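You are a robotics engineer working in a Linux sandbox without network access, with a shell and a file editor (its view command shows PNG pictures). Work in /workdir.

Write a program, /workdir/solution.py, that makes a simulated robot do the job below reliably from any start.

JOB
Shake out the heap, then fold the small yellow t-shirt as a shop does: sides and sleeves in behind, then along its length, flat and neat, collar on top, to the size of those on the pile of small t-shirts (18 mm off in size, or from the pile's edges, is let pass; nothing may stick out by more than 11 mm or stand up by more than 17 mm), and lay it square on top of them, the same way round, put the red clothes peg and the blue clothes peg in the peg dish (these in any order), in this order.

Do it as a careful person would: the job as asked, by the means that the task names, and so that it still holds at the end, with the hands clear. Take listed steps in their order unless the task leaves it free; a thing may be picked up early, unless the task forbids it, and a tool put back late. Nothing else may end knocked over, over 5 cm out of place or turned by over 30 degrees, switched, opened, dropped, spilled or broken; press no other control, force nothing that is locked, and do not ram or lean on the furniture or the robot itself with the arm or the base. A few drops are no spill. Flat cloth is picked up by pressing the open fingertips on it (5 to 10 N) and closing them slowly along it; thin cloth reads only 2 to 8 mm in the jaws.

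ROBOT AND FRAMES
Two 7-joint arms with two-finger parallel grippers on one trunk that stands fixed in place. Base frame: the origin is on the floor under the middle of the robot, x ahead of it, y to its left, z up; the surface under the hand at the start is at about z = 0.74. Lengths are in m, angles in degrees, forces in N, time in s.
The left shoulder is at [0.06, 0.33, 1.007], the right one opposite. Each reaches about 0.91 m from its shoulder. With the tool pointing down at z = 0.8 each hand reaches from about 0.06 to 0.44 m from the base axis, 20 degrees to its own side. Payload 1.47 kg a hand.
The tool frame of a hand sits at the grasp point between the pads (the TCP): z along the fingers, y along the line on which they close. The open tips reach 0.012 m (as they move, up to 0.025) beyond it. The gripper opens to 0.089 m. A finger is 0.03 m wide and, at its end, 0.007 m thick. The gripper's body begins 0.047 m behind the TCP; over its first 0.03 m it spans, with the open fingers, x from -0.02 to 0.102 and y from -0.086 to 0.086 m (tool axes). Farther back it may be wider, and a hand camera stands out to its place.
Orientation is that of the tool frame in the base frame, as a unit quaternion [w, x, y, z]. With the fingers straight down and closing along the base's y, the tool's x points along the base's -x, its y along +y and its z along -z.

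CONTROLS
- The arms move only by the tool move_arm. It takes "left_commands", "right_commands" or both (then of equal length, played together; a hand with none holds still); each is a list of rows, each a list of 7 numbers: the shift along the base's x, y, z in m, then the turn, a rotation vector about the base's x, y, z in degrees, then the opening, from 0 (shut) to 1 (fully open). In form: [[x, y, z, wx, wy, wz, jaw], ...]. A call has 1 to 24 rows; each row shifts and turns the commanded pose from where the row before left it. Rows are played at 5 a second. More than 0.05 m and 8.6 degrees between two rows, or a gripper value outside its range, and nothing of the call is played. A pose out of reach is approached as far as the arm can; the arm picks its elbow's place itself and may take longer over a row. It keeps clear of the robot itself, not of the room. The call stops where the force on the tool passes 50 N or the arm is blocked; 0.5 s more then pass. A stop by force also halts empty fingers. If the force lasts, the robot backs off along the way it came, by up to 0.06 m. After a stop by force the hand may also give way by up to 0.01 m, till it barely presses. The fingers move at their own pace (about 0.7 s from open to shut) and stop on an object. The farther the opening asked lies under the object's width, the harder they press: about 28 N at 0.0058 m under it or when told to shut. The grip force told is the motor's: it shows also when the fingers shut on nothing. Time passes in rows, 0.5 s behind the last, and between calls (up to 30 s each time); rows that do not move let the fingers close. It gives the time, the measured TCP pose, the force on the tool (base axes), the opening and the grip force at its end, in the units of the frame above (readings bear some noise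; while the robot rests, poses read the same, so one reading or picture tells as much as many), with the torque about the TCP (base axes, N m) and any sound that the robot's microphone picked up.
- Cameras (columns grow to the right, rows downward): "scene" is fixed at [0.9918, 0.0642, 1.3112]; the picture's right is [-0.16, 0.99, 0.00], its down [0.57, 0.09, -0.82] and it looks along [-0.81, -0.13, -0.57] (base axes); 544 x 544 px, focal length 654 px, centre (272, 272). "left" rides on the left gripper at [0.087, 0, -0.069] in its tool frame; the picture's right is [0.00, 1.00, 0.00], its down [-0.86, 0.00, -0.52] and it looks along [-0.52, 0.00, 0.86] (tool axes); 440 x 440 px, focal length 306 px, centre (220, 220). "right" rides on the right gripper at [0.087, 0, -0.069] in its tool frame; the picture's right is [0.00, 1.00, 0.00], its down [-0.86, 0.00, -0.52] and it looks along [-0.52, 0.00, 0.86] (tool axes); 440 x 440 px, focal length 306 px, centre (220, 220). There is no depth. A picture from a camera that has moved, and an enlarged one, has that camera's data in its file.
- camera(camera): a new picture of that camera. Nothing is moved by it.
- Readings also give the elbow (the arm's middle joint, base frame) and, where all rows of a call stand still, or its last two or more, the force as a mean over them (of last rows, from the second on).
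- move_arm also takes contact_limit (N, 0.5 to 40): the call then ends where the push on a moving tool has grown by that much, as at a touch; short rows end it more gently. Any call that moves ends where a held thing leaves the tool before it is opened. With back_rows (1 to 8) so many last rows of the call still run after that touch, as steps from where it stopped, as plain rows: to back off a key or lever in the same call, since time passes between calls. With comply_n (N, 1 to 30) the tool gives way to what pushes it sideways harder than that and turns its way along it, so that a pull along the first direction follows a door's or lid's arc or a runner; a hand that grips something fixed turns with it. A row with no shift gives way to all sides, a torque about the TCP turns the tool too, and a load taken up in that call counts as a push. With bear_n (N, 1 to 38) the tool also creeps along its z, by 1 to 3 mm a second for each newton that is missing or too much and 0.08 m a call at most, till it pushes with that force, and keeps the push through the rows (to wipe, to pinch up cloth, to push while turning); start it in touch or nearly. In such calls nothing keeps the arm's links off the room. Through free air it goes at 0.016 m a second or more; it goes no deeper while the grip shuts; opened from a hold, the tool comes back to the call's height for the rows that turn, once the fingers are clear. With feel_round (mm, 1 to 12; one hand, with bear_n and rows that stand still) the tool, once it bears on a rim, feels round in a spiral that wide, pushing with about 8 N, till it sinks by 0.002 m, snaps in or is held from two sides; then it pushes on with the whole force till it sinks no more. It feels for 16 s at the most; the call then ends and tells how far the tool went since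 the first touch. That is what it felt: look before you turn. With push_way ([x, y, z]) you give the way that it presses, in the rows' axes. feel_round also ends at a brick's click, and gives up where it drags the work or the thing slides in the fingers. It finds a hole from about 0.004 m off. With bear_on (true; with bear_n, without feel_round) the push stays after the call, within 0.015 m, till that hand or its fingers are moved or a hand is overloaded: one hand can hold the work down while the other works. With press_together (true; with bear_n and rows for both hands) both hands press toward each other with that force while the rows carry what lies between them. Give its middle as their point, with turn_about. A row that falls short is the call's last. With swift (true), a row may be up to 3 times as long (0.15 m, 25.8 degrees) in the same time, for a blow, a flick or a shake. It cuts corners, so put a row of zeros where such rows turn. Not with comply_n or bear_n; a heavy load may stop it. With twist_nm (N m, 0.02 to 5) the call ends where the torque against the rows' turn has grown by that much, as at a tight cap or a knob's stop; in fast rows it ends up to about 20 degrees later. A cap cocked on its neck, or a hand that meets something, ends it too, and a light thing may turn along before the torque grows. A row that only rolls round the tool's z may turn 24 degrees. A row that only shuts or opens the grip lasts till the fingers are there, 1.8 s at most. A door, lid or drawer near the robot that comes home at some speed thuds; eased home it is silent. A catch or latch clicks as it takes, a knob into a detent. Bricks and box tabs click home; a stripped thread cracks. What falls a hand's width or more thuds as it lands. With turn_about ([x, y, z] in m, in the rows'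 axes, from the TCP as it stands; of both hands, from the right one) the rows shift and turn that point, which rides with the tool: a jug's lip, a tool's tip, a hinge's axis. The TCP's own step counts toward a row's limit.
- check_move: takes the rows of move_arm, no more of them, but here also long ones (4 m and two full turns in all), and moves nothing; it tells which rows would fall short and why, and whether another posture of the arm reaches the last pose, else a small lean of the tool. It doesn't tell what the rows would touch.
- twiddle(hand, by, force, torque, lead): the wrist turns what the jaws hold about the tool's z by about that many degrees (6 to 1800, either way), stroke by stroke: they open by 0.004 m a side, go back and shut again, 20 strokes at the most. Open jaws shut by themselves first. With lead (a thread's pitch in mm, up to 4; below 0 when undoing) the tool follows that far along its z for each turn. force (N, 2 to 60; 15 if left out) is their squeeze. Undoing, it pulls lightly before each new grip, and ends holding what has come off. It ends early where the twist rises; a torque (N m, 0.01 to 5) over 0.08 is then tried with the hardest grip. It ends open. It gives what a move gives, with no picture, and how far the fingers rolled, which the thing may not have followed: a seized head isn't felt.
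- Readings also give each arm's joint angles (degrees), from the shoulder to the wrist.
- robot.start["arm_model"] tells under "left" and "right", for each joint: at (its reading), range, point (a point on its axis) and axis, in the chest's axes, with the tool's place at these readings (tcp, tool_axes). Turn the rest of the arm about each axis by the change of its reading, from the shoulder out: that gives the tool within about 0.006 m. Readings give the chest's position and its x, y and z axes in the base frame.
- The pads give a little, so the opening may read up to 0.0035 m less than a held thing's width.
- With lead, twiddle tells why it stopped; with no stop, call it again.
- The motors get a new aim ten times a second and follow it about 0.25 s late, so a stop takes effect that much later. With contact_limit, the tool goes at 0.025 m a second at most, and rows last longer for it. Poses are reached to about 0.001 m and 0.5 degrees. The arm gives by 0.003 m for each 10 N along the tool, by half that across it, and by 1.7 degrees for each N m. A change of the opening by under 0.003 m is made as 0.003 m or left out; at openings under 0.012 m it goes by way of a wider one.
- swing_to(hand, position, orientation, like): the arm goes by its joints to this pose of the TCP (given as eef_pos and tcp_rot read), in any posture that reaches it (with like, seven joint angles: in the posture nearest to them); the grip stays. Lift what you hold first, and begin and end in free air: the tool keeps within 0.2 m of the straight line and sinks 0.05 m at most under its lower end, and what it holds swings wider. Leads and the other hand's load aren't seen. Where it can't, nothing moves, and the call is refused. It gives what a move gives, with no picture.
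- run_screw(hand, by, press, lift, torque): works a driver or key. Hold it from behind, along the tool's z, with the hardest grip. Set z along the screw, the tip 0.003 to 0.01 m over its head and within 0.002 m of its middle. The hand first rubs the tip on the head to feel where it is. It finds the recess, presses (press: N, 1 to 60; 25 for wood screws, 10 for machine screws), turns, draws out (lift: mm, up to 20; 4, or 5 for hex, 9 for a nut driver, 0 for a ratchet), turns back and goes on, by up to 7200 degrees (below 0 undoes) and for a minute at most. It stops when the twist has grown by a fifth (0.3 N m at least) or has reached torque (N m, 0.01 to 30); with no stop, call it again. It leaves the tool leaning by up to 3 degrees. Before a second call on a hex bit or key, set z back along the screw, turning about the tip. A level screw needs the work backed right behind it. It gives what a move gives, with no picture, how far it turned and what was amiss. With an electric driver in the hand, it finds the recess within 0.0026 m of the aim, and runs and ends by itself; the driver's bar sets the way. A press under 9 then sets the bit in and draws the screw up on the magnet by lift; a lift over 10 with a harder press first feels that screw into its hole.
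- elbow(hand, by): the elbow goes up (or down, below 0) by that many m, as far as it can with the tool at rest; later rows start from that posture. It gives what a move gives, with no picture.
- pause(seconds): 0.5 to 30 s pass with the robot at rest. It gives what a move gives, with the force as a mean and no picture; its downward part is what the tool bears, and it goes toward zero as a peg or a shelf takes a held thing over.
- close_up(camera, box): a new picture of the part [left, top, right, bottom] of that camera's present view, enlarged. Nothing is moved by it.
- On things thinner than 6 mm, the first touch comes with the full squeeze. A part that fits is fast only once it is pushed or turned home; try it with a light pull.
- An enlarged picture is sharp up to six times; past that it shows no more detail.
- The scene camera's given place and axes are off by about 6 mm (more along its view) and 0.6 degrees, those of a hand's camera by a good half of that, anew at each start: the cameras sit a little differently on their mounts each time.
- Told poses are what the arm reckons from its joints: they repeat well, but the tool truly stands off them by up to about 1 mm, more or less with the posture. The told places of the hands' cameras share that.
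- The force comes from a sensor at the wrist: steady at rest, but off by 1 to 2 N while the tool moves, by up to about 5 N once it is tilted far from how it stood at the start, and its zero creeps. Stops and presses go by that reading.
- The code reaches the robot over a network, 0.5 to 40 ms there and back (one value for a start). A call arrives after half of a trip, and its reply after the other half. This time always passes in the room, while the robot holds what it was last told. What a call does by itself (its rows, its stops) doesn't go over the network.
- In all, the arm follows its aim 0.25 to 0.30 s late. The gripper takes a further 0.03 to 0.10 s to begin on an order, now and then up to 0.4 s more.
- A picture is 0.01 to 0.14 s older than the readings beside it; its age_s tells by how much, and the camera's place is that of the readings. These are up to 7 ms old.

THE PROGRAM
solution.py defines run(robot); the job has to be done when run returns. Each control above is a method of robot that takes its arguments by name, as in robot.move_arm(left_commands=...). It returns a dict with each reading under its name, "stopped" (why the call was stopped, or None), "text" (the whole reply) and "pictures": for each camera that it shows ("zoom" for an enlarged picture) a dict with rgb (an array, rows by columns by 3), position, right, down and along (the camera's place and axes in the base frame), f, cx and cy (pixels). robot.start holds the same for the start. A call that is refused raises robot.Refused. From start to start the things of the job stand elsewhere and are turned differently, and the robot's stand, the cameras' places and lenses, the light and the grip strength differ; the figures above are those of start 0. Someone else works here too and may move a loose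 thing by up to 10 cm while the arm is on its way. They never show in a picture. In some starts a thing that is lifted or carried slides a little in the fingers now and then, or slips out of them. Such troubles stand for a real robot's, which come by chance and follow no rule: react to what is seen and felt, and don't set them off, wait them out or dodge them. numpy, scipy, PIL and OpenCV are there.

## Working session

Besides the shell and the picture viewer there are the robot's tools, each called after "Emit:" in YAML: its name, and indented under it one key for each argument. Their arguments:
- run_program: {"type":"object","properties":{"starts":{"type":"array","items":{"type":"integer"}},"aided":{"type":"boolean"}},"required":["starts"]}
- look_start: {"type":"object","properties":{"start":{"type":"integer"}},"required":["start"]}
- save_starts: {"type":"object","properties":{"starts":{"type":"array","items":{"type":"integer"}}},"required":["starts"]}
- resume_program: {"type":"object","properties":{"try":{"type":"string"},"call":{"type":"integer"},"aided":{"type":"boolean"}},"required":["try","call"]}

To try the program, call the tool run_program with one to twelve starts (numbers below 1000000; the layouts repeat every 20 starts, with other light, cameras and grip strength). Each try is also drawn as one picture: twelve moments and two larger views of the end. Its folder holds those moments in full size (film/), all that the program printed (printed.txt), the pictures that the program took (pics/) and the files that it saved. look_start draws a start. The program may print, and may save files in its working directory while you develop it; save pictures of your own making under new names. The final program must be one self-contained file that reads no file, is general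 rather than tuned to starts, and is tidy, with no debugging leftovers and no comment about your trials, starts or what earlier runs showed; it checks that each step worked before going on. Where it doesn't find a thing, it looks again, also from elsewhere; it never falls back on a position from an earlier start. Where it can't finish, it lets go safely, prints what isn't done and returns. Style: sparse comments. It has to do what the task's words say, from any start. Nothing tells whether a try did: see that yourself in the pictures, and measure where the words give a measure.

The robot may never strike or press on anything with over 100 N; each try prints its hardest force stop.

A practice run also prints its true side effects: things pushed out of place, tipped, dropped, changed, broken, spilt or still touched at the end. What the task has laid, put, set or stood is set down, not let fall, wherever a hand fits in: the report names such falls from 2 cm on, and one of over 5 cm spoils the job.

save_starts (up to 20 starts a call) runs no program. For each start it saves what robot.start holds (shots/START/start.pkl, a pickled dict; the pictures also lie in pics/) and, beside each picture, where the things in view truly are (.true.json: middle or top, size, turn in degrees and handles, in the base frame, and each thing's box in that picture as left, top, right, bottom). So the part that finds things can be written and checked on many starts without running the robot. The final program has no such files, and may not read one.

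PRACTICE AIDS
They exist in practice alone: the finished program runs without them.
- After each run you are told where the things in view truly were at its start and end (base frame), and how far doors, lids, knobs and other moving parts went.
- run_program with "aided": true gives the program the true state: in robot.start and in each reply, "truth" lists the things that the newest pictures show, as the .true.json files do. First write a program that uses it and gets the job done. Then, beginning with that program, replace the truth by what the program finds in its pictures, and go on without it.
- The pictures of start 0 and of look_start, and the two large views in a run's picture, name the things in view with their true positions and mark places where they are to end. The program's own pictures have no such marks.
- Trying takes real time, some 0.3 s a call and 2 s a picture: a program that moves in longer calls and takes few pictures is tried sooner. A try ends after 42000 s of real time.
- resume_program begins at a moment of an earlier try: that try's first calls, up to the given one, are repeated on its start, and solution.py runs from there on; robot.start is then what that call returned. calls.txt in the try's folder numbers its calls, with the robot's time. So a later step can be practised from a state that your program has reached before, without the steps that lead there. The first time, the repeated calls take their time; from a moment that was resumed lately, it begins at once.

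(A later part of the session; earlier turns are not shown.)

```bash
cd /workdir; cat w/job.py | head -420
```

```text
class Job:
    def __init__(self, robot):
        self.robot, self.arms = robot, Arms(robot)
        self.steps = self.gaze = 0
        self.rest = {'left': (np.array([0.6, 0.27, 1.06]), facing(0), 1.),
                     'right': (np.array([0.45, -0.28, 1.24]), facing(0, 33), 1.)}
        self.things = {height: np.zeros(GN, 'u1') for height in (0.012, 0.03, 0.1)}
        self.pile_home = self.load = None

    # Looking

    def look(self, height=0.005, hand='right'):
        return View(self.robot.camera(camera=hand)['pictures'][hand], height)

    def cloth(self, hand):
        """The places on the table at which a hand's camera sees yellow cloth."""
        return GRID[opened(self.look(hand=hand).yellow, 0.004) > 0]

    def peek(self, xy, height, distance):
        """A view from straight above a place."""
        rot = facing(self.gaze, 31.3)
        nib = at(xy - 0.05 * distance * way(self.gaze), height + distance) - rot.apply([0.087, 0, -0.069 - NIB])
        self.arms.travel({'right': (nib, reaching('right', nib, rot), 1.)})
        self.arms.untwist('right')
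        return self.look(height)

    def find(self, name, pick, places, height, distance=0.4):
        """Looks from place to place until a thing lies in the middle of the view."""
        for xy in places:
            for _ in range(3):
                self.view = self.peek(np.asarray(xy, float), height, distance)
                thing = pick(self.view)
                if thing is None:
                    break
                if norm(thing.centre - xy) < 0.12 * distance:
                    return thing
                xy = thing.centre
        raise Unfinished(f'{name} was not found')

    def park(self, hands=HANDS):
        self.arms.travel({h: self.rest[h] for h in hands})
        for hand in hands:
            joints = self.arms.now[hand + '_joint angles']
            if not self.arms.there(hand, self.rest[hand][0], 0.03) or np.abs(np.subtract(joints, POSTURE[hand])).max() > 80:
                self.arms.swing(hand, *self.rest[hand][:2])

    def let_go(self):
        """Sets down what the hands hold and draws them back."""
        arms = self.arms
        for hand in HANDS:
            if arms.jaw[hand] < 0.2 and arms.holding([hand]):
                arms.move({hand: [(at(arms.nib(hand), 0.01),)]}, 0.02, contact_limit=5)
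            arms.release([hand])
        arms.travel(self.rest)

    def home(self):
        """Takes both hands back and looks at the shirt."""
        self.park()
        self.view = self.look()
        self.note(self.view)
        self.shirt = self.view.shirt() or self.find('the yellow t-shirt', View.shirt, around(self.base + [0.2, 0], 0.2), 0.005, 0.55)
        self.arms.room = self.chart()

    def note(self, view):
        """Adds the dish and the pegs to the things that are kept clear of."""
        for colour, height, least, most in (('teal', 0.03, 0.002, 0.02), ('blue', 0.012, 0.0003, 0.003), ('red', 0.012, 0.0003, 0.003)):
            for thing in view.things(colour, least, most):
                if thing.centre[0] > self.edge and thing.centre[1] > self.pile[1] + 0.2:
                    self.things[height] |= thing.mask

    def chart(self, *places):
        """The room that is left by the things, by the pile and by further places for the pile."""
        piles = [filled(corners(*pose, *self.size)) for pose in ((self.pile, self.pile_axis), *places)]
        return Room({**self.things, PILE: np.max(piles, 0)})

    def find_pile(self, places):
        if self.load:
            middle, u, *_ = self.packet(places[0], angle(self.pile_axis) + self.load[1], PILE)
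            self.pile_axis = way(angle(u) - self.load[1])
            self.pile = middle - self.load[0] @ axes(self.pile_axis)
        else:
            top = self.find('the pile', lambda v: next(iter(v.things('green', 0.01)), None), places, PILE - 0.004)
            self.pile, self.pile_axis, *size = top.frame(0)
            if not self.pile_home:
                self.size = np.add(size, (0.025, 0.016))
        self.arms.room = self.chart()
        say('pile', self.pile, angle(self.pile_axis), self.size)

    def packet(self, near, guess, base=0.):
        """Middle, axis (from fold to collar), length and width of the folded shirt."""
        self.shirt = self.find('the folded t-shirt', View.shirt, around(near, 0.2), base + 0.012)
        middle, u, _, width = self.shirt.frame(guess)
        along = (self.shirt.edge - middle)[np.abs((self.shirt.edge - middle) @ leftof(u)) < 0.075] @ u
        back, front = np.median(along[along < 0]), np.percentile(along[along > 0], 95)
        say('packet', middle + (front + back) / 2 * u, angle(u), front - back, width)
        return middle + (front + back) / 2 * u, u, front - back, width

    def survey(self):
        for hand in HANDS:
            self.arms.swing(hand, *self.rest[hand][:2])
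        heap = self.find('the yellow t-shirt', View.shirt, around(np.array([0.5, -0.27]), 0.22), 0.005, 0.56)
        views = [self.view] + [self.peek(np.array([x, heap.centre[1] + y]), 0.005, 0.52) for x, y in ((0.61, 0.15), (0.69, 0.24))]
        self.edge = views[0].table_edge(heap.centre)
        self.find_pile([b.centre for b in views[0].things('green', 0.004)[:1]] + around(heap.centre - [0, 0.35], 0.2))
        for mask in tall_things(views[1:]):
            self.things[0.1] |= mask
        for view in views[:2]:
            self.note(view)
        self.arms.room = self.chart()
        self.base, self.bearing = self.site()
        self.rest['left'][0][:] = 0.56, self.base[1] + 0.44, 1.02
        self.rest['right'][0][:2] = self.base + [0.05, -0.03]
        say('survey', heap.centre, self.edge, self.base, angle(self.bearing))
        self.home()

    # Choosing places

    def site(self):
        """Where the shirt is to lie flat: the middle of its hem, and its axis."""
        def pose(y, turn):
            return np.array([max(0.385, self.edge + 0.032 + 0.175 * abs(way(turn)[1])), y]), way(turn)

        def cost(y, turn):
            origin, u = pose(y, turn)
            spot = lambda along, out, height=0.: at(origin + along * u + out * leftof(u), height)
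            crowded = beyond(*(0.035 - self.arms.room.gap(spot(along, side * out)) for along, out in OUTLINE for side in (1, -1)),
                             0.01 - self.arms.room.gap([spot(along, 0.27, 0.07) for along in (0.33, 0.39)]))
            strained = beyond(span('left', spot(0, -0.16)) - 0.82, spot(0, 0.175)[1] + 0.06,
                              norm(spot(0.43, 0.16, 0.41) - SHOULDER['left']) - 0.895)
            return crowded + strained + 0.1 * abs(y + 0.24) + 0.0005 * abs(turn)
        return pose(*cheapest(cost, np.arange(-0.36, -0.15, 0.01), range(-15, 16, 3)))

    def stand(self, hand, xy, heading, least=0):
        """The pinch nearest to that asked for at which the hand fits between the other things."""
        frame = axes(self.pile_axis)
        inner = self.pile + np.clip(frame @ (xy - self.pile), 0.04 - self.size / 2, self.size / 2 - 0.04) @ frame
        if norm(inner - xy) < 0.07 and norm(self.shirt.points - inner, axis=1).min() < RES:
            return at(inner, PILE), facing(*stance(hand, inner, heading, least))
        for shift, turn, lean in DODGES:
            nib = at(np.maximum(xy + shift * unit(self.shirt.centre - xy), [self.edge + 0.02, -2]), 0)
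            rot = facing(*stance(hand, nib, heading + turn, max(least, lean)))
            if self.arms.room.hand_gap(nib, rot) > 0.007:
                say('  stand', hand, xy, shift, turn, lean)
                return nib, rot

    def strain(self, middle, u):
        """By how much a pile at that place is out of reach of two hands that lay the shirt on it."""
        left = middle + HOLD * leftof(u)
        return beyond(span('left', left + 0.11 * u) - 0.84, span('left', left - 0.14 * u) - 0.865,
                      0.28 - span('right', middle - HOLD * leftof(u) - 0.14 * u))

    def berth(self):
        """Places and axes for the pile and, beside it, for the folded shirt, where both hands reach them."""
        def pile_cost(x, y, turn):
            shift, spin = [x, y] - self.pile, turn - angle(self.pile_axis)
            return norm(shift) + 0.6 * abs(shift @ way(turn - spin / 2)) + 0.002 * abs(spin) + 0.02 * beyond(abs(spin) - 170 * norm(shift)) \
                + 20 * self.strain(np.array([x, y]), way(turn)) + 2 * beyond(y + 0.46)

        def shirt_cost(x, y, turn):
            middle, u = np.array([x, y]), way(turn)
            hands = {h: at(middle - 0.11 * u + side * HOLD * leftof(u), 0.015) for h, side in zip(HANDS, (1, -1))}
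            outline = corners(middle, u, *self.size)
            outline = np.vstack([outline + share * (np.roll(outline, 1, 0) - outline) for share in (0, 0.25, 0.5, 0.75)])
            return 0.05 * norm(middle - self.shirt.centre) + 0.0003 * abs(turn - pile_turn) + beyond(
                0.03 - room.gap(np.c_[outline, np.full(16, TABLE)]), span('left', middle + 0.066 * way(32)) - 0.775,
                0.43 - span('right', hands['right']), *(0.012 - room.hand_gap(hands[h], rot) for h, rot in abreast(u, 12).items()))
        *pile, pile_turn = cheapest(pile_cost, self.edge + np.arange(0.115, 0.35, 0.015), np.arange(-0.6, -0.35, 0.01), range(0, 31, 5))
        room = self.chart((np.array(pile), way(pile_turn)))
        *shirt, shirt_turn = cheapest(shirt_cost, np.arange(max(0.52, self.edge + 0.16), 0.7, 0.015), np.arange(-0.28, -0.1, 0.01), (0, 10, 20, 30))
        say('berth', np.array(pile), pile_turn, np.array(shirt), shirt_turn, shirt_cost(*shirt, shirt_turn))
        return (np.array(pile), pile_turn), (np.array(shirt), shirt_turn + 180)

    # Shaking out

    def trail(self, hand):
        """Lays the hanging shirt down in a line that ends near the robot, to the left."""
        end, length = self.base + [0.04, 0.17], 0.55 if hand == 'right' else 0.25
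        self.arms.grip[hand] = facing(-20)
        if self.arms.carry({hand: [at(end + length * LINE, 0.6)]}, 0.08):
            self.arms.carry({hand: [at(end + (length - 0.05) * LINE, 0.54), at(end + 0.03 * LINE, 0.05), at(end, 0.012)]}, 0.06)
        self.arms.release([hand])

    def shake_out(self, corner, bite):
        arms = self.arms
        xy, out = self.shirt.inside(corner, bite)
        hand = 'right' if stretch('right', at(xy, 0.03), facing(azimuth('right', xy), 44)) < 0.625 else 'left'
        if not arms.pinch({hand: self.stand(hand, xy, natural(hand, xy, angle(out)))}, 0.045):
            return None
        held = arms.carry({hand: [at(arms.nib(hand), 0.2)]}, 0.1)
        arms.grip[hand] = facing(0)
        if held and arms.carry({hand: [at(self.base + [0.18, -0.06 if hand == 'right' else 0.08], 0.62)]}, 0.1) \
                and arms.shake([hand], 0.09):
            self.trail(hand)
            return 'line'
        arms.release([hand])
        return 'heap'

    def landing(self, middle, across, gap):
        """The place and gap nearest to those asked for at which both hands come down clear of other things."""
        sides = {h: side * across / 2 for h, side in zip(HANDS, (-1, 1))}
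        rots = {h: reaching(h, at(middle + gap * v, 0.012), self.arms.grip[h]) for h, v in sides.items()}

        def cost(x, y, slack):
            nibs = {h: at(middle + [x, y] + (gap - slack) * v, 0.012) for h, v in sides.items()}
            return np.hypot(x, y) + 1.5 * slack + 8 * beyond(self.edge + 0.335 - middle[0] - x) + 8 * sum(
                beyond(0.015 - self.arms.room.hand_gap(nib, rots[h]), span(h, nib) - 0.84) for h, nib in nibs.items())
        *shift, slack = cheapest(cost, np.linspace(-0.06, 0.06, 5), np.linspace(-0.08, 0.04, 7), (0, 0.04, 0.08))
        return middle + shift, gap - slack

    def spread(self, tips, bite, middle, across, drag, hang, travel):
        """Holds the shirt taut by two corners, shakes it and lays it down, the hands ending at middle."""
        arms = self.arms
        spots = [self.shirt.inside(tip, bite)[0] for tip in tips]
        grips = {h: self.stand(h, xy, natural(h, xy, angle(spots[1] - spots[0]))) for h, xy in zip(HANDS, spots)}
        if not all(grip and span(h, grip[0]) < 0.86 for h, grip in grips.items()):
            return 'heap'
        line = grips['right'][0] - grips['left'][0]
        if norm(line) < 0.22:
            return 'heap'
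        if not arms.pinch(grips):
            return None
        for h in HANDS:
            arms.grip[h] = facing(np.clip(wrap(heading_of(arms.grip[h]) + angle(across) - angle(line)), -130, 110))
        gap = min(norm(line) - 0.03, 0.41)

        def both(stops, step=0.048):
            return arms.carry({h: [at(xy + side * across * gap / 2, z) for xy, z in stops]
                               for h, side in zip(HANDS, (-1, 1))}, step)

        room = next((t for t in np.arange(travel, 0.2, -0.01)
                     if norm(at(middle - t * drag - across * gap / 2, hang) - SHOULDER['left']) < 0.895), 0.2)
        fling = drag[0] < 0 and room < travel - 0.015
        high = [(middle - (room - (0.2 if fling else 0.13 * (drag[0] < 0))) * drag, hang + 0.07)]
        held, pull = both(high, 0.08), 0
        for _ in range(7):
            pull = (arms.force('left') - arms.force('right'))[:2] @ across / 2
            if not held or pull > 0.9:
                break
            gap += 0.016
            held = both(high)
        gap -= max(0, pull - 1) * 0.004
        end, gap = self.landing(middle, across, gap) if drag[0] > 0 else (middle, gap)
        begin = end - room * drag
        say('gap', gap, pull, 'travel', room, fling, end - middle)
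        down = [(end - 0.04 * drag, 0.04), (end, 0.012)]
        held = held and arms.shake(HANDS, 0.06)
        if held and fling:
            # Where the arms are too short, the shirt is swung forward and set down at the end of its swing.
            swing = [(0.137, 0.07), (0.078, 0.07), (0.02, 0.07), (0.012, 0.04), (0.025, -0.015)]
            held = both([(begin + back * drag, hang + z) for back, z in swing] + down, 0.07)
        elif held:
            held = both([(begin, hang + 0.02)]) and both([(begin + 0.01 * drag, hang)] + down, 0.055)
        if held:
            arms.release(HANDS)
            return 'spread'
        keeper = arms.holding(HANDS)[:1]
        self.park([h for h in HANDS if h not in keeper])
        for hand in keeper:
            self.trail(hand)
        return 'line' if keeper else 'heap'

    def align(self, side, stations, expected):
        """Moves the shirt's axis so that one flank lies at the expected distance from it."""
        seen = self.shirt.flank(self.origin, self.axis, side, stations)
        if (seen < 0).sum() < len(seen) / 2:
            slope, shift = theilslopes(side * (seen - expected)[seen > 0], stations[seen > 0], method='joint')[:2]
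            self.origin = self.origin + shift * leftof(self.axis)
            self.axis = unit(self.axis + slope * leftof(self.axis))

    def extent(self):
        """Moves the origin to the hem and tells how far the collar lies from it."""
        along, across = (self.shirt.edge - self.origin) @ self.axis, (self.shirt.edge - self.origin) @ leftof(self.axis)
        near = along[(np.abs(across) < 0.08) & (along < along.mean())]
        hem = np.median(near) if len(near) else along.min()
        self.origin = self.origin + hem * self.axis
        return along.max() - hem

    def lies_flat(self, hem, least):
        """Sets the shirt's axis from its hem and tells whether it lies open and flat."""
        shirt = self.shirt
        self.origin, self.axis = np.mean(hem, 0), leftof(unit(hem[1] - hem[0]))
        for _ in range(2):
            sides = [shirt.flank(self.origin, self.axis, side, WAIST) for side in (1, -1)]
            self.half = np.median(np.mean(sides, 0))
            self.align(1, WAIST, np.mean(sides, 0))
        length = self.extent()
        points = shirt.points - self.origin
        collar = points[points @ self.axis > length - 0.03].mean(0)
        askew = collar @ leftof(self.axis)
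        sleeves = min(shirt.flank(self.origin, self.axis, side, np.linspace(0.3, 0.38, 5)).max() for side in (1, -1))
        self.axis = unit(self.axis + 0.6 * askew / length * leftof(self.axis))
        say('flat', self.origin, angle(self.axis), 'area', shirt.area, 'len', length, 'half', self.half, 'askew', askew, 'sleeves', sleeves)
        return shirt.area > 0.153 and length > least and abs(askew) < 0.03 and sleeves > self.half + 0.008

    def flatten(self, state):
        """Works the shirt open until it lies flat, back up, with the hem toward the robot."""
        misses = lays = lines = 0
        slant = way(-84)
        by_sleeves = np.maximum([0.68, self.base[1]], [self.edge + 0.365, self.pile[1] + 0.375]), slant, leftof(slant), 0.33, 0.4
        while True:
            shirt, bite = self.shirt, 0.011 + 0.008 * misses
            hem = None if state in ('heap', 'line') else shirt.hem()
            flat = hem and self.lies_flat(hem, 0.465 if lays < 2 else 0.44)
            face_up = hem and self.view.printed(shirt, 0.06) and (flat or state == 'laid')
            say('STATE', state, 'hem', hem, 'flat', flat, 'face_up', face_up, 'area', shirt.area)
            if flat and not face_up and norm(self.origin - self.base) < 0.05 and self.axis @ self.bearing > 0.97:
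                return
            self.steps += 1
            if self.steps > STEPS:
                raise Unfinished('the t-shirt would not lie flat')
            if face_up:
                done = self.shake_out(shirt.tip(way(-70)), bite)
            elif state == 'laid' and not flat and lays < 2:
                done = self.spread([shirt.tip(way(82)), shirt.tip(way(-82))], bite, *by_sleeves)
                done = 'again' if done == 'spread' else done
            elif hem and lays < 2 + bool(flat):
                u = self.bearing
                done = self.spread(hem, bite + 0.006, self.base + 0.012 * u, -leftof(u), -u, 0.41, 0.43)
                done = 'laid' if done == 'spread' else done
            elif state == 'line':
                done = self.spread([shirt.tip(-LINE), shirt.tip(LINE)], bite, *by_sleeves)
            elif state == 'spread' and np.ptp(shirt.edge @ leftof(slant)) > 0.21:
                done = self.spread([shirt.tip(-slant), shirt.tip(way(-133))], bite, *by_sleeves)
                done = 'again' if done == 'spread' else done
            elif state == 'heap':
                done = self.shake_out(shirt.flap() if shirt.area < 0.045 else shirt.tip(way(100)), bite + 0.012)
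            else:
                done = self.shake_out(shirt.tip(way(-76 if lines % 3 == 2 else 104)), bite)
                lines += done is not None
            misses = (misses + 1) % 4 if done is None else 0
            lays = 0 if done in ('heap', 'line') else lays + (done == 'laid')
            state = done or state
            self.home()

    # Folding

    def crease(self, along):
        """How far from the shirt's axis a side is folded; the hem half is narrower, to hide behind the front."""
        return self.size[1] / 2 - 0.006 + 0.008 * along / 0.42

    def excess(self, side):
        out = self.shirt.flank(self.origin, self.axis, side, SIDE) - self.crease(SIDE)
        return out[SIDE < 0.13].max(), out[SIDE > 0.27].max()

    def lay_over(self, paths, step, away):
        arms = self.arms
        if not arms.carry(paths, step):
            for hand in arms.holding(paths):
                arms.carry({hand: paths[hand][-2:]}, step)
        arms.release(paths, away)

    def fold_side(self, side):
        """Folds one side in: the left hand takes the hem's corner and the right hand the sleeve."""
        for attempt in range(4):
            hem_out, sleeve_out = self.excess(side)
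            say('side', side, self.origin, angle(self.axis), 'excess', hem_out, sleeve_out)
            hem_open, sleeve_open = hem_out > 0.03, sleeve_out > (0.052 if side > 0 else 0.03)
            if not (hem_open or sleeve_open) or attempt == 3:
                return not (hem_open or sleeve_open)
            origin, u, v = self.origin, self.axis, side * leftof(self.axis)
            rim = self.shirt.edge
            along = (rim - origin) @ u
            grips = {}
            if hem_open:
                xy = rim[np.argmax(np.where(along < 0.08, rim @ (v - 0.7 * u), -9))] - 0.011 * v + 0.015 * u
                grips['left'] = self.stand('left', xy, angle(u) - (12 if side > 0 else 50), 44)
            if sleeve_open:
                xy = rim[np.argmax(np.where(along > 0.27, rim @ (v + 0.25 * u), -9))] - 0.014 * v - 0.008 * u
                grips['right'] = self.stand('right', xy, angle(u) + 12 * (side > 0))
            # The first fold also draws the shirt over, so that the left hand gets to its other side.
            need = np.clip(1.1 * (span('left', origin - 0.16 * v) - 0.8), 0, 0.045) * (side > 0 and len(grips) == 2)
            if self.arms.pinch(grips, lift=0.015):
                paths = {}
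                for hand, (nib, rot) in grips.items():
                    along, out = (nib[:2] - origin) @ u, (nib[:2] - origin) @ v
                    pull = next((p for p in np.linspace(need, 0, 6) if self.arms.room.hand_gap(nib + [*p * v, 0.03], rot) > 0.004), 0)
                    start, end = out + pull - 0.004, pull + 2 * self.crease(along) - out + SLACK[hand][side]
                    say('  fold', hand, along, out, pull, end)
                    paths[hand] = [at(origin + along * u + (start + (end - start) * share) * v,
                                      z + rise * (start - end) + (nib[2] - TABLE) * (share < 0.3)) for share, z, rise in ARC]
                self.lay_over(paths, 0.035, -v)
            self.home()
            self.align(-side, *((WAIST, self.half) if side > 0 else (SIDE, self.crease(SIDE))))
            self.extent()

    def end_of(self, middle, u):
        """For each hand a place on an end of the folded shirt; u leads from that end into the cloth."""
        places = {}
        for hand, side in zip(HANDS, (1, -1)):
            back = np.median(self.shirt.flank(middle, leftof(u), 1, side * np.linspace(HOLD - 0.012, HOLD + 0.012, 5)))
            if back < 0.05:
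                return None
            places[hand] = middle + side * HOLD * leftof(u) - back * u
        return places

    def hem_over(self, hem, length):
        """Draws the held hem back until the collar is within reach, and lays it on the shoulders."""
        arms, u, short = self.arms, self.axis, HEM_BITE + 0.026
        skew = {h: (xy - self.origin) @ u for h, xy in hem.items()}
        back = next((b for b in np.arange(0.02, 0.19, 0.005) if span('left', hem['left'] + (length - b + 0.02 - short) * u) < 0.8
                     or hem['right'][0] + HEM_BITE - b < 0.25), 0.19)
        collar, aside = length - back + 0.008, 0

        def paths(stops):
            return {h: [at(xy + [(1 - share) * (HEM_BITE - back) + share * (collar - short - 2 * skew[h]), share * aside] @ axes(u), z)
                        for share, z in stops] for h, xy in hem.items()}

        def shoulders(points, end):
            along, across = axes(u) @ (points - self.origin).T
            return np.percentile(np.r_[0, across[np.abs(end - 0.052 - along) < 0.018]], [1, 99])

        if arms.carry(paths(HEM_ARC[:1]), 0.035) and arms.carry(paths(HEM_ARC[1:4]), 0.04):
            cloth = self.cloth('right')
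            along, across = axes(u) @ (cloth - self.origin).T
            seen = along[np.abs(across + HOLD) < 0.035].max(initial=0)
            say('  back', back, 'collar', collar, 'seen', seen, 'skew', np.array(list(skew.values())), shoulders(cloth, seen), shoulders(self.shirt.points, length))
            if abs(seen - collar) < 0.05:
                collar = seen
```

```bash
cd /workdir; cat w/job.py | sed -n '421,900p'
```

```text
                aside = np.clip(shoulders(cloth, seen)[0] + np.ptp(shoulders(self.shirt.points, length)) / 2, -0.04, 0.04)
        self.lay_over(paths(HEM_ARC[4:]), 0.03, 1.3 * u)

    def fold_length(self):
        for attempt in range(5):
            sides = [self.shirt.flank(self.origin, self.axis, side, SIDE) for side in (1, -1)]
            self.align(1, SIDE, np.mean(sides, 0))
            length, u = self.extent(), self.axis
            say('strip', self.origin, angle(u), length, np.sum(sides, 0))
            hem = self.end_of(self.origin + 0.1 * u, u)
            if length < 0.33 or attempt == 4 or not hem:
                return length < 0.33
            overhang = self.edge + 0.016 - min(xy[0] for xy in hem.values())
            if overhang > 0:
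                middle = self.origin + 0.2 * u
                self.slide(middle, middle + (overhang + 0.018) * u, 0)
            elif self.arms.gather(hem, u, HEM_BITE, 0.009, 7, 10):
                self.hem_over(hem, length)
            self.home()

    def fold(self):
        """Folds the flat shirt; gives the result's middle, axis, length and width."""
        if self.fold_side(1):
            self.align(1, SIDE, self.crease(SIDE))
            if self.fold_side(-1) and self.fold_length():
                return self.packet(self.shirt.centre, angle(self.axis))

    # Stacking

    def slide(self, middle, goal, turn, base=0.):
        """Presses the open fingertips of both hands on the folded shirt, and moves and turns it where it lies."""
        arms = self.arms

        def stop(hand, share, z):
            v = way(76 + turn * (share - 0.5)) * (1 if hand == 'left' else -1)
            nib = at(middle + share * (goal - middle) + 0.066 * v, base + z)
            return nib, reaching(hand, nib + 0.02 * UP, facing(angle(v)), 0.628)

        if not arms.travel({h: (*stop(h, 0, 0.07), 1.) for h in HANDS}):
            return
        arms.move({h: [stop(h, 0, z) for z in (0.04, 0.02, 0.008, 0.002)] for h in HANDS})
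        low = {h: arms.nib(h)[2] - TABLE - base - np.clip((PRESS - arms.force(h)[2]) * 0.0012, -0.003, 0.005) for h in HANDS}
        arms.move({h: [stop(h, share, low[h]) for share in (0, 0, *np.linspace(0.1, 1, 10))] for h in HANDS}, bear_n=PRESS)
        arms.move({h: [(arms.nib(h) + z * UP,) for z in (0.02, 0.065)] for h in HANDS})

    def turn_round(self, packet, goal, wanted):
        """Turns the folded shirt clockwise until its axis points the wanted way, and brings it to a place."""
        for attempt in range(4):
            middle, u = packet[:2]
            turn = (wanted - angle(u) - 40) % 360 - 320
            if abs(turn) < 10 + 2 * attempt and norm(goal - middle) < 0.02:
                break
            steps = max(1, np.ceil(-turn / 88))
            place_next = np.array([goal[0], middle[1] + (goal[1] - middle[1]) / steps])
            self.slide(middle, place_next, turn / steps)
            self.park(['left'])
            packet = self.packet(place_next, angle(u) + turn / steps)
        return packet

    def plan_push(self, goal, wanted):
        """The push on an edge of the pile that takes it nearest to a place and axis: its lean and its stops."""
        shift, turn = goal - self.pile, wrap(wanted - angle(self.pile_axis))
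        shares, plans = np.linspace(0, 1, 5), []
        for quarter, skew in product(range(4), range(-24, 25, 6)):
            normal, depth, spin = angle(self.pile_axis) + 90 * quarter, self.size[quarter % 2] / 2, turn
            for _ in range(2):
                far = max(0.003, shift @ way(normal + skew + spin / 2))
                spin = np.clip(turn, -4 - 200 * far, 4 + 200 * far)
            middles = self.pile + far * (shares * way(normal + skew + spin * shares / 2)).T
            aside = -depth * np.tan(np.radians(skew)) - 0.0064 * np.radians(spin) / max(far, 0.05)
            stops = [(m - depth * way(a) + aside * leftof(way(a)), a) for m, a in zip(middles, normal + spin * shares)]
            options = [(16, 0)] * bool(abs(wrap(normal - azimuth('right', stops[0][0]))) < 110) + BACKWARD
            tilts = next((t for t in options if all(0.16 < stretch('right', *pusher(*s, *t)[:2]) < 0.614 for s in stops[::4])), None)
            if tilts:
                cost = norm(goal - middles[-1]) + 0.0015 * abs(turn - spin) + 0.0001 * abs(skew) + 0.0004 * beyond(abs(tilts[1]), -tilts[0])
                plans.append((cost, tilts, stops, middles[-1], spin))
        if not plans:
            raise Unfinished('the pile is out of reach')
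        return min(plans, key=lambda plan: plan[0])[1:]

    def push_pile(self, goal, wanted):
        arms = self.arms
        tilts, stops, expected, spin = self.plan_push(goal, wanted)
        say('push', tilts, stops[0], 'to', expected, angle(self.pile_axis) + spin)
        for clear in (0.02, 0.045):
            (start, rot, jaw), (end, _, _) = (pusher(xy - clear * way(a), a, *tilts) for xy, a in stops[::4])
            if not arms.travel({'right': (start + 0.1 * UP, rot, jaw)}):
                break
            arms.move({'right': [(start + 0.045 * UP, rot)]})
            if arms.move({'right': [(start, rot)]}, 0.02, contact_limit=6):
                self.pile_home = self.pile_home or (self.pile, angle(self.pile_axis))
                arms.move({'right': [pusher(*stop, *tilts) for stop in stops] + [(end + 0.003 * UP,), (end + 0.1 * UP,)]}, 0.025)
                self.pile, self.pile_axis = expected, way(angle(self.pile_axis) + spin)
                break
        self.find_pile(around(self.pile, 0.2))

    def restore_pile(self):
        """Pushes the pile back to where it stood."""
        if not self.pile_home:
            return
        goal, wanted = self.pile_home
        self.park(['left'])
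        self.find_pile(around(self.pile, 0.2))
        for attempt in range(6):
            off = norm(goal - self.pile)
            if max(off, 0.002 * abs(wanted - angle(self.pile_axis))) < 0.007 + 0.003 * attempt:
                break
            self.push_pile(goal + (off > 0.07) * np.array([-0.006, 0.025]), wanted)
        if norm(goal - self.pile) > 0.04:
            raise Unfinished('the pile is not back in its place')

    def lift(self, edges, u, bite, drop, least):
        """Lifts the folded shirt by its open end; puts that back if a layer stays behind or a hand holds too few."""
        arms = self.arms

        def paths(*stops):
            return {h: [at(xy + (bite + far) * u, z) for far, z in stops] for h, xy in edges.items()}

        if not arms.gather(edges, u, bite, 0.02, 15, 14):
            return False
        if arms.carry(paths((0.04, 0.05)), 0.04) and min(arms.now[h + '_width'] for h in HANDS) > least:
            along, across = axes(u) @ (np.vstack([self.cloth(h) for h in HANDS]) - np.mean(list(edges.values()), 0)).T
            behind = np.sum((along < bite - 0.005) & (np.abs(across) < 0.11)) * RES ** 2
            say('  behind', behind)
            if behind < 0.0006 and arms.carry(paths((0.08, 0.16), (0.14, PILE + drop + 0.025)), 0.04):
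                return True
        self.lay_over(paths((0.015, 0.035), (0, 0.016)), 0.03, -1.3 * u)
        return False

    def lay_on_pile(self, spots, drop):
        """Lays the hanging shirt on the pile, fold first and front up; spots: where it is held, from its middle."""
        arms, ahead = self.arms, self.pile_axis
        arms.grip.update(abreast(ahead))
        ends = {h: self.pile + spot @ axes(ahead) for h, spot in spots.items()}
        starts = {h: at(xy - (drop + 0.012) * ahead, PILE + drop + 0.025) for h, xy in ends.items()}
        arc = (drop - 0.004, drop - 0.005), (0.6 * drop, 0.7 * drop), (0.2 * drop, 0.33 * drop), (0.012, 0.035), (0, 0.016)
        if arms.carry({h: [p + share * (arms.nib(h) - p) for share in (0.12, 0.03, 0)] for h, p in starts.items()}, 0.045) and \
                arms.carry({h: [at(xy - back * ahead, PILE + z) for back, z in arc] for h, xy in ends.items()}, 0.035):
            arms.release(HANDS, 1.3 * ahead)
            return True
        for hand in arms.holding(HANDS):
            self.park([h for h in HANDS if h != hand])
            self.trail(hand)
        return False

    def misfit(self):
        """Looks at the shirt on the pile; tells how far its edges lie beyond the pile's: near, right, far and left."""
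        self.park(['left'])
        middle, u, *size = self.packet(self.pile, angle(self.pile_axis), PILE)
        self.load = axes(self.pile_axis) @ (middle - self.pile), wrap(angle(u) - angle(self.pile_axis))
        spots = (self.shirt.edge - self.pile) @ axes(self.pile_axis).T
        edges = np.r_[-np.percentile(spots, 3, 0), np.percentile(spots, 97, 0)] - np.tile(self.size / 2, 2)
        say('RESULT', edges, self.load, np.array(size))
        return edges

    def settle(self):
        """Sets the shirt square on the pile; tells whether it then lies there neatly."""
        edges = self.misfit()
        for attempt in range(3):
            off, turn = (edges[2:] - edges[:2]) / 2 @ axes(self.pile_axis), self.load[1]
            if norm(off) < 0.006 + 0.002 * attempt and abs(turn) < 3 + attempt or norm(off) > 0.06:
                break
            self.slide(self.pile + off, self.pile, -turn, PILE)
            edges = self.misfit()
        bare = any(norm(top.centre - self.pile) < 0.17 for top in self.view.things('green', 0.004))
        say('SETTLED', np.abs(np.r_[edges, edges[:2] + edges[2:]]).max(), self.view.printed(self.shirt, 0.02), bare)
        return np.abs(np.r_[edges, edges[:2] + edges[2:]]).max() < TOLERANCE and self.view.printed(self.shirt, 0.02) and not bare

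    def stack(self, packet):
        """Brings the pile within reach of both hands and lays the shirt on it; tells whether it lies well."""
        self.find_pile(around(self.pile, 0.2))
        berth, beside = self.berth()
        packet = self.turn_round(packet, *beside)
        self.find_pile(around(self.pile, 0.2))
        for attempt in range(6):
            if self.strain(self.pile, self.pile_axis) < 0.008 + 0.005 * attempt and self.pile[0] > self.edge + 0.08:
                break
            self.push_pile(*berth)
        for bite, least in ((0.05, 0.003), (0.057, 0.003), (0.062, 0)):
            middle, u, length, _ = packet = self.packet(packet[0], angle(packet[1]))
            edges, drop = self.end_of(middle, -u), length - bite - 0.012
            if edges and length < 0.29 and self.lift(edges, -u, bite, drop, least):
                spots = {h: axes(u) @ (xy - middle) * [1, -1] - [bite - 0.008, 0] for h, xy in edges.items()}
                return self.lay_on_pile(spots, drop) and self.settle()
            self.park(['left'])
        return False

    def unfold(self):
        """Shakes a badly folded shirt out again and clears the table for the next fold."""
        for miss in range(6):
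            self.home()
            state = self.shake_out(self.shirt.tip(way(60 + 30 * miss)), 0.02)
            if state:
                self.load = None
            if state == 'line':
                self.restore_pile()
                return self.home()
        raise Unfinished('the t-shirt is badly folded and could not be taken up again')

    def do_shirt(self):
        state = 'heap'
        while True:
            self.flatten(state)
            packet, lenient = self.fold(), self.arms.now['time_s'] > PATIENCE
            if packet and np.all(np.abs(packet[2:] - self.size + [0, 0.004]) < (0.04 if lenient else (0.021, 0.016))) \
                    and self.stack(packet):
                return
            if self.arms.now['time_s'] > PATIENCE or self.steps >= STEPS - 2:
                raise Unfinished('the t-shirt does not lie neatly folded on the pile')
            say('REDO')
            self.unfold()
            state = 'line'

    # Pegs

    def peg_grip(self, view, colour, xy, heading):
        """The place and opening at which the fingers fit beside a peg."""
        others = [b.mask for kind in ('red', 'blue', 'teal') if kind != colour for b in view.things(kind, 0.0003, 0.02)]
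        room, u = Room({0.03: np.max(others + [np.zeros(GN, 'u1')], 0)}), way(heading)

        def cost(along, across, width):
            tips = corners(xy + along * u + across * leftof(u), u, 0.03, width + 0.016)
            tips = np.vstack([tips, (tips + tips[::-1]) / 2])
            return 3 * beyond(0.006 - room.gap([at(p, 0) for p in tips])) + 0.4 * abs(along) + abs(across) - width / 2
        along, across, width = cheapest(cost, (0, 0.008, -0.008), np.linspace(-0.006, 0.006, 7), (0.045, 0.039, 0.033))
        return xy + along * u + across * leftof(u), width, along

    def put_peg(self, colour, side):
        arms = self.arms
        beside = np.array([self.edge + 0.2, self.base[1] + 0.33])

        def pick(kind, least, most):
            return lambda view: min((b for b in view.things(kind, least, most) if b.centre[1] > self.base[1] - 0.1
                                     and b.centre[0] > self.edge), key=lambda b: norm(b.centre - beside), default=None)

        find_peg, find_dish = pick(colour, 0.0004, 0.003), pick('teal', 0.005, 0.02)
        middle, lying = beside + [0.04, 0], beside - [0.1, 0]
        for attempt in range(7):
            middle, u, length, width = self.find('the peg dish', find_dish, [middle] + around(beside, 0.2), 0.027, 0.3).frame(0)
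            u = u if length > width else way(natural('right', middle, angle(u) + 90))
            peg = find_peg(View(self.view.pic, 0.012))
            if peg and np.abs([u, leftof(u)] @ (peg.centre - middle)).max() < 0.035:
                return
            if attempt == 6:
                raise Unfinished(f'the {colour} peg is not in the dish')
            peg = self.find(f'the {colour} peg', find_peg, [peg.centre if peg else lying] + around(beside, 0.2), 0.008, 0.24)
            lying, heading = peg.centre, natural('right', peg.centre, angle(peg.long_axis()))
            rot = facing(heading, PEG_LEAN)
            xy, opening, along = self.peg_grip(self.view, colour, lying, heading)
            if not arms.travel({'right': (at(xy, 0.06), rot, opening / FULL)}):
                continue
            close = find_peg(self.look(0.008))
            if close is None or norm(close.centre - lying) > 0.015:
                continue
            xy = xy + (close.centre - lying) / 2
            say('peg', colour, lying, close.centre, xy, heading, opening, 'dish', middle, angle(u))
            arms.move({'right': [(at(xy, 0.03), rot)]})
            arms.move({'right': [(at(xy, 0.001), rot)]}, 0.01, contact_limit=4)
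            low = arms.nib('right')[2] - TABLE
            if low < 0.009:
                arms.play({'right': [[0, 0, 0.0015, 0, 0, 0, 0.33], [0, 0, 0, 0, 0, 0, 0.1], [0, 0, 0, 0, 0, 0, 0.1]]})
            arms.move({'right': [(at(xy, 0.043), rot)]}, 0.025)
            grip = arms.now['right_width']
            if low > 0.009 or not 0.0095 < grip < 0.026:
                arms.move({'right': [(at(xy, low + 0.008), rot), (at(xy, low + 0.008), rot, 0.4), (at(xy, 0.07), rot)]})
                continue
            goal, turned = middle + side * 0.012 * leftof(u) + along * u, facing(*stance('right', middle, angle(u), PEG_LEAN))
            if arms.move({'right': [(at(goal, 0.043), turned)]}, 0.035) and arms.there('right', at(goal, 0.043)):
                arms.move({'right': [(at(goal, low + 0.001), turned)]}, 0.01, contact_limit=3)
                if arms.nib('right')[2] - TABLE > low + 0.019:
                    arms.move({'right': [(at(goal, 0.043), turned), (at(xy, 0.043), rot), (at(xy, low + 0.003), rot)]}, 0.03)
            arms.play({'right': [[0, 0, z, 0, 0, 0, (grip + 0.008) / FULL] for z in (0, 0, 0.004, 0.015, 0.03)]})

    def do_pegs(self):
        self.rest['left'], self.gaze = (np.array([0.68, 0.27, 1.22]), facing(0, 45), 1.), 45
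        self.park(['left'])
        self.put_peg('red', -1)
        self.put_peg('blue', 1)


def run(robot):
    job = Job(robot)
    undone = []
    for step in (job.survey, job.do_shirt, job.restore_pile, job.do_pegs, job.park):
        try:
            step()
        except (Unfinished, robot.Refused) as trouble:
            undone.append(str(trouble))
            job.let_go()
            if step == job.survey:
                break
    print('Not done: ' + '; '.join(undone) if undone else 'Done.')
```

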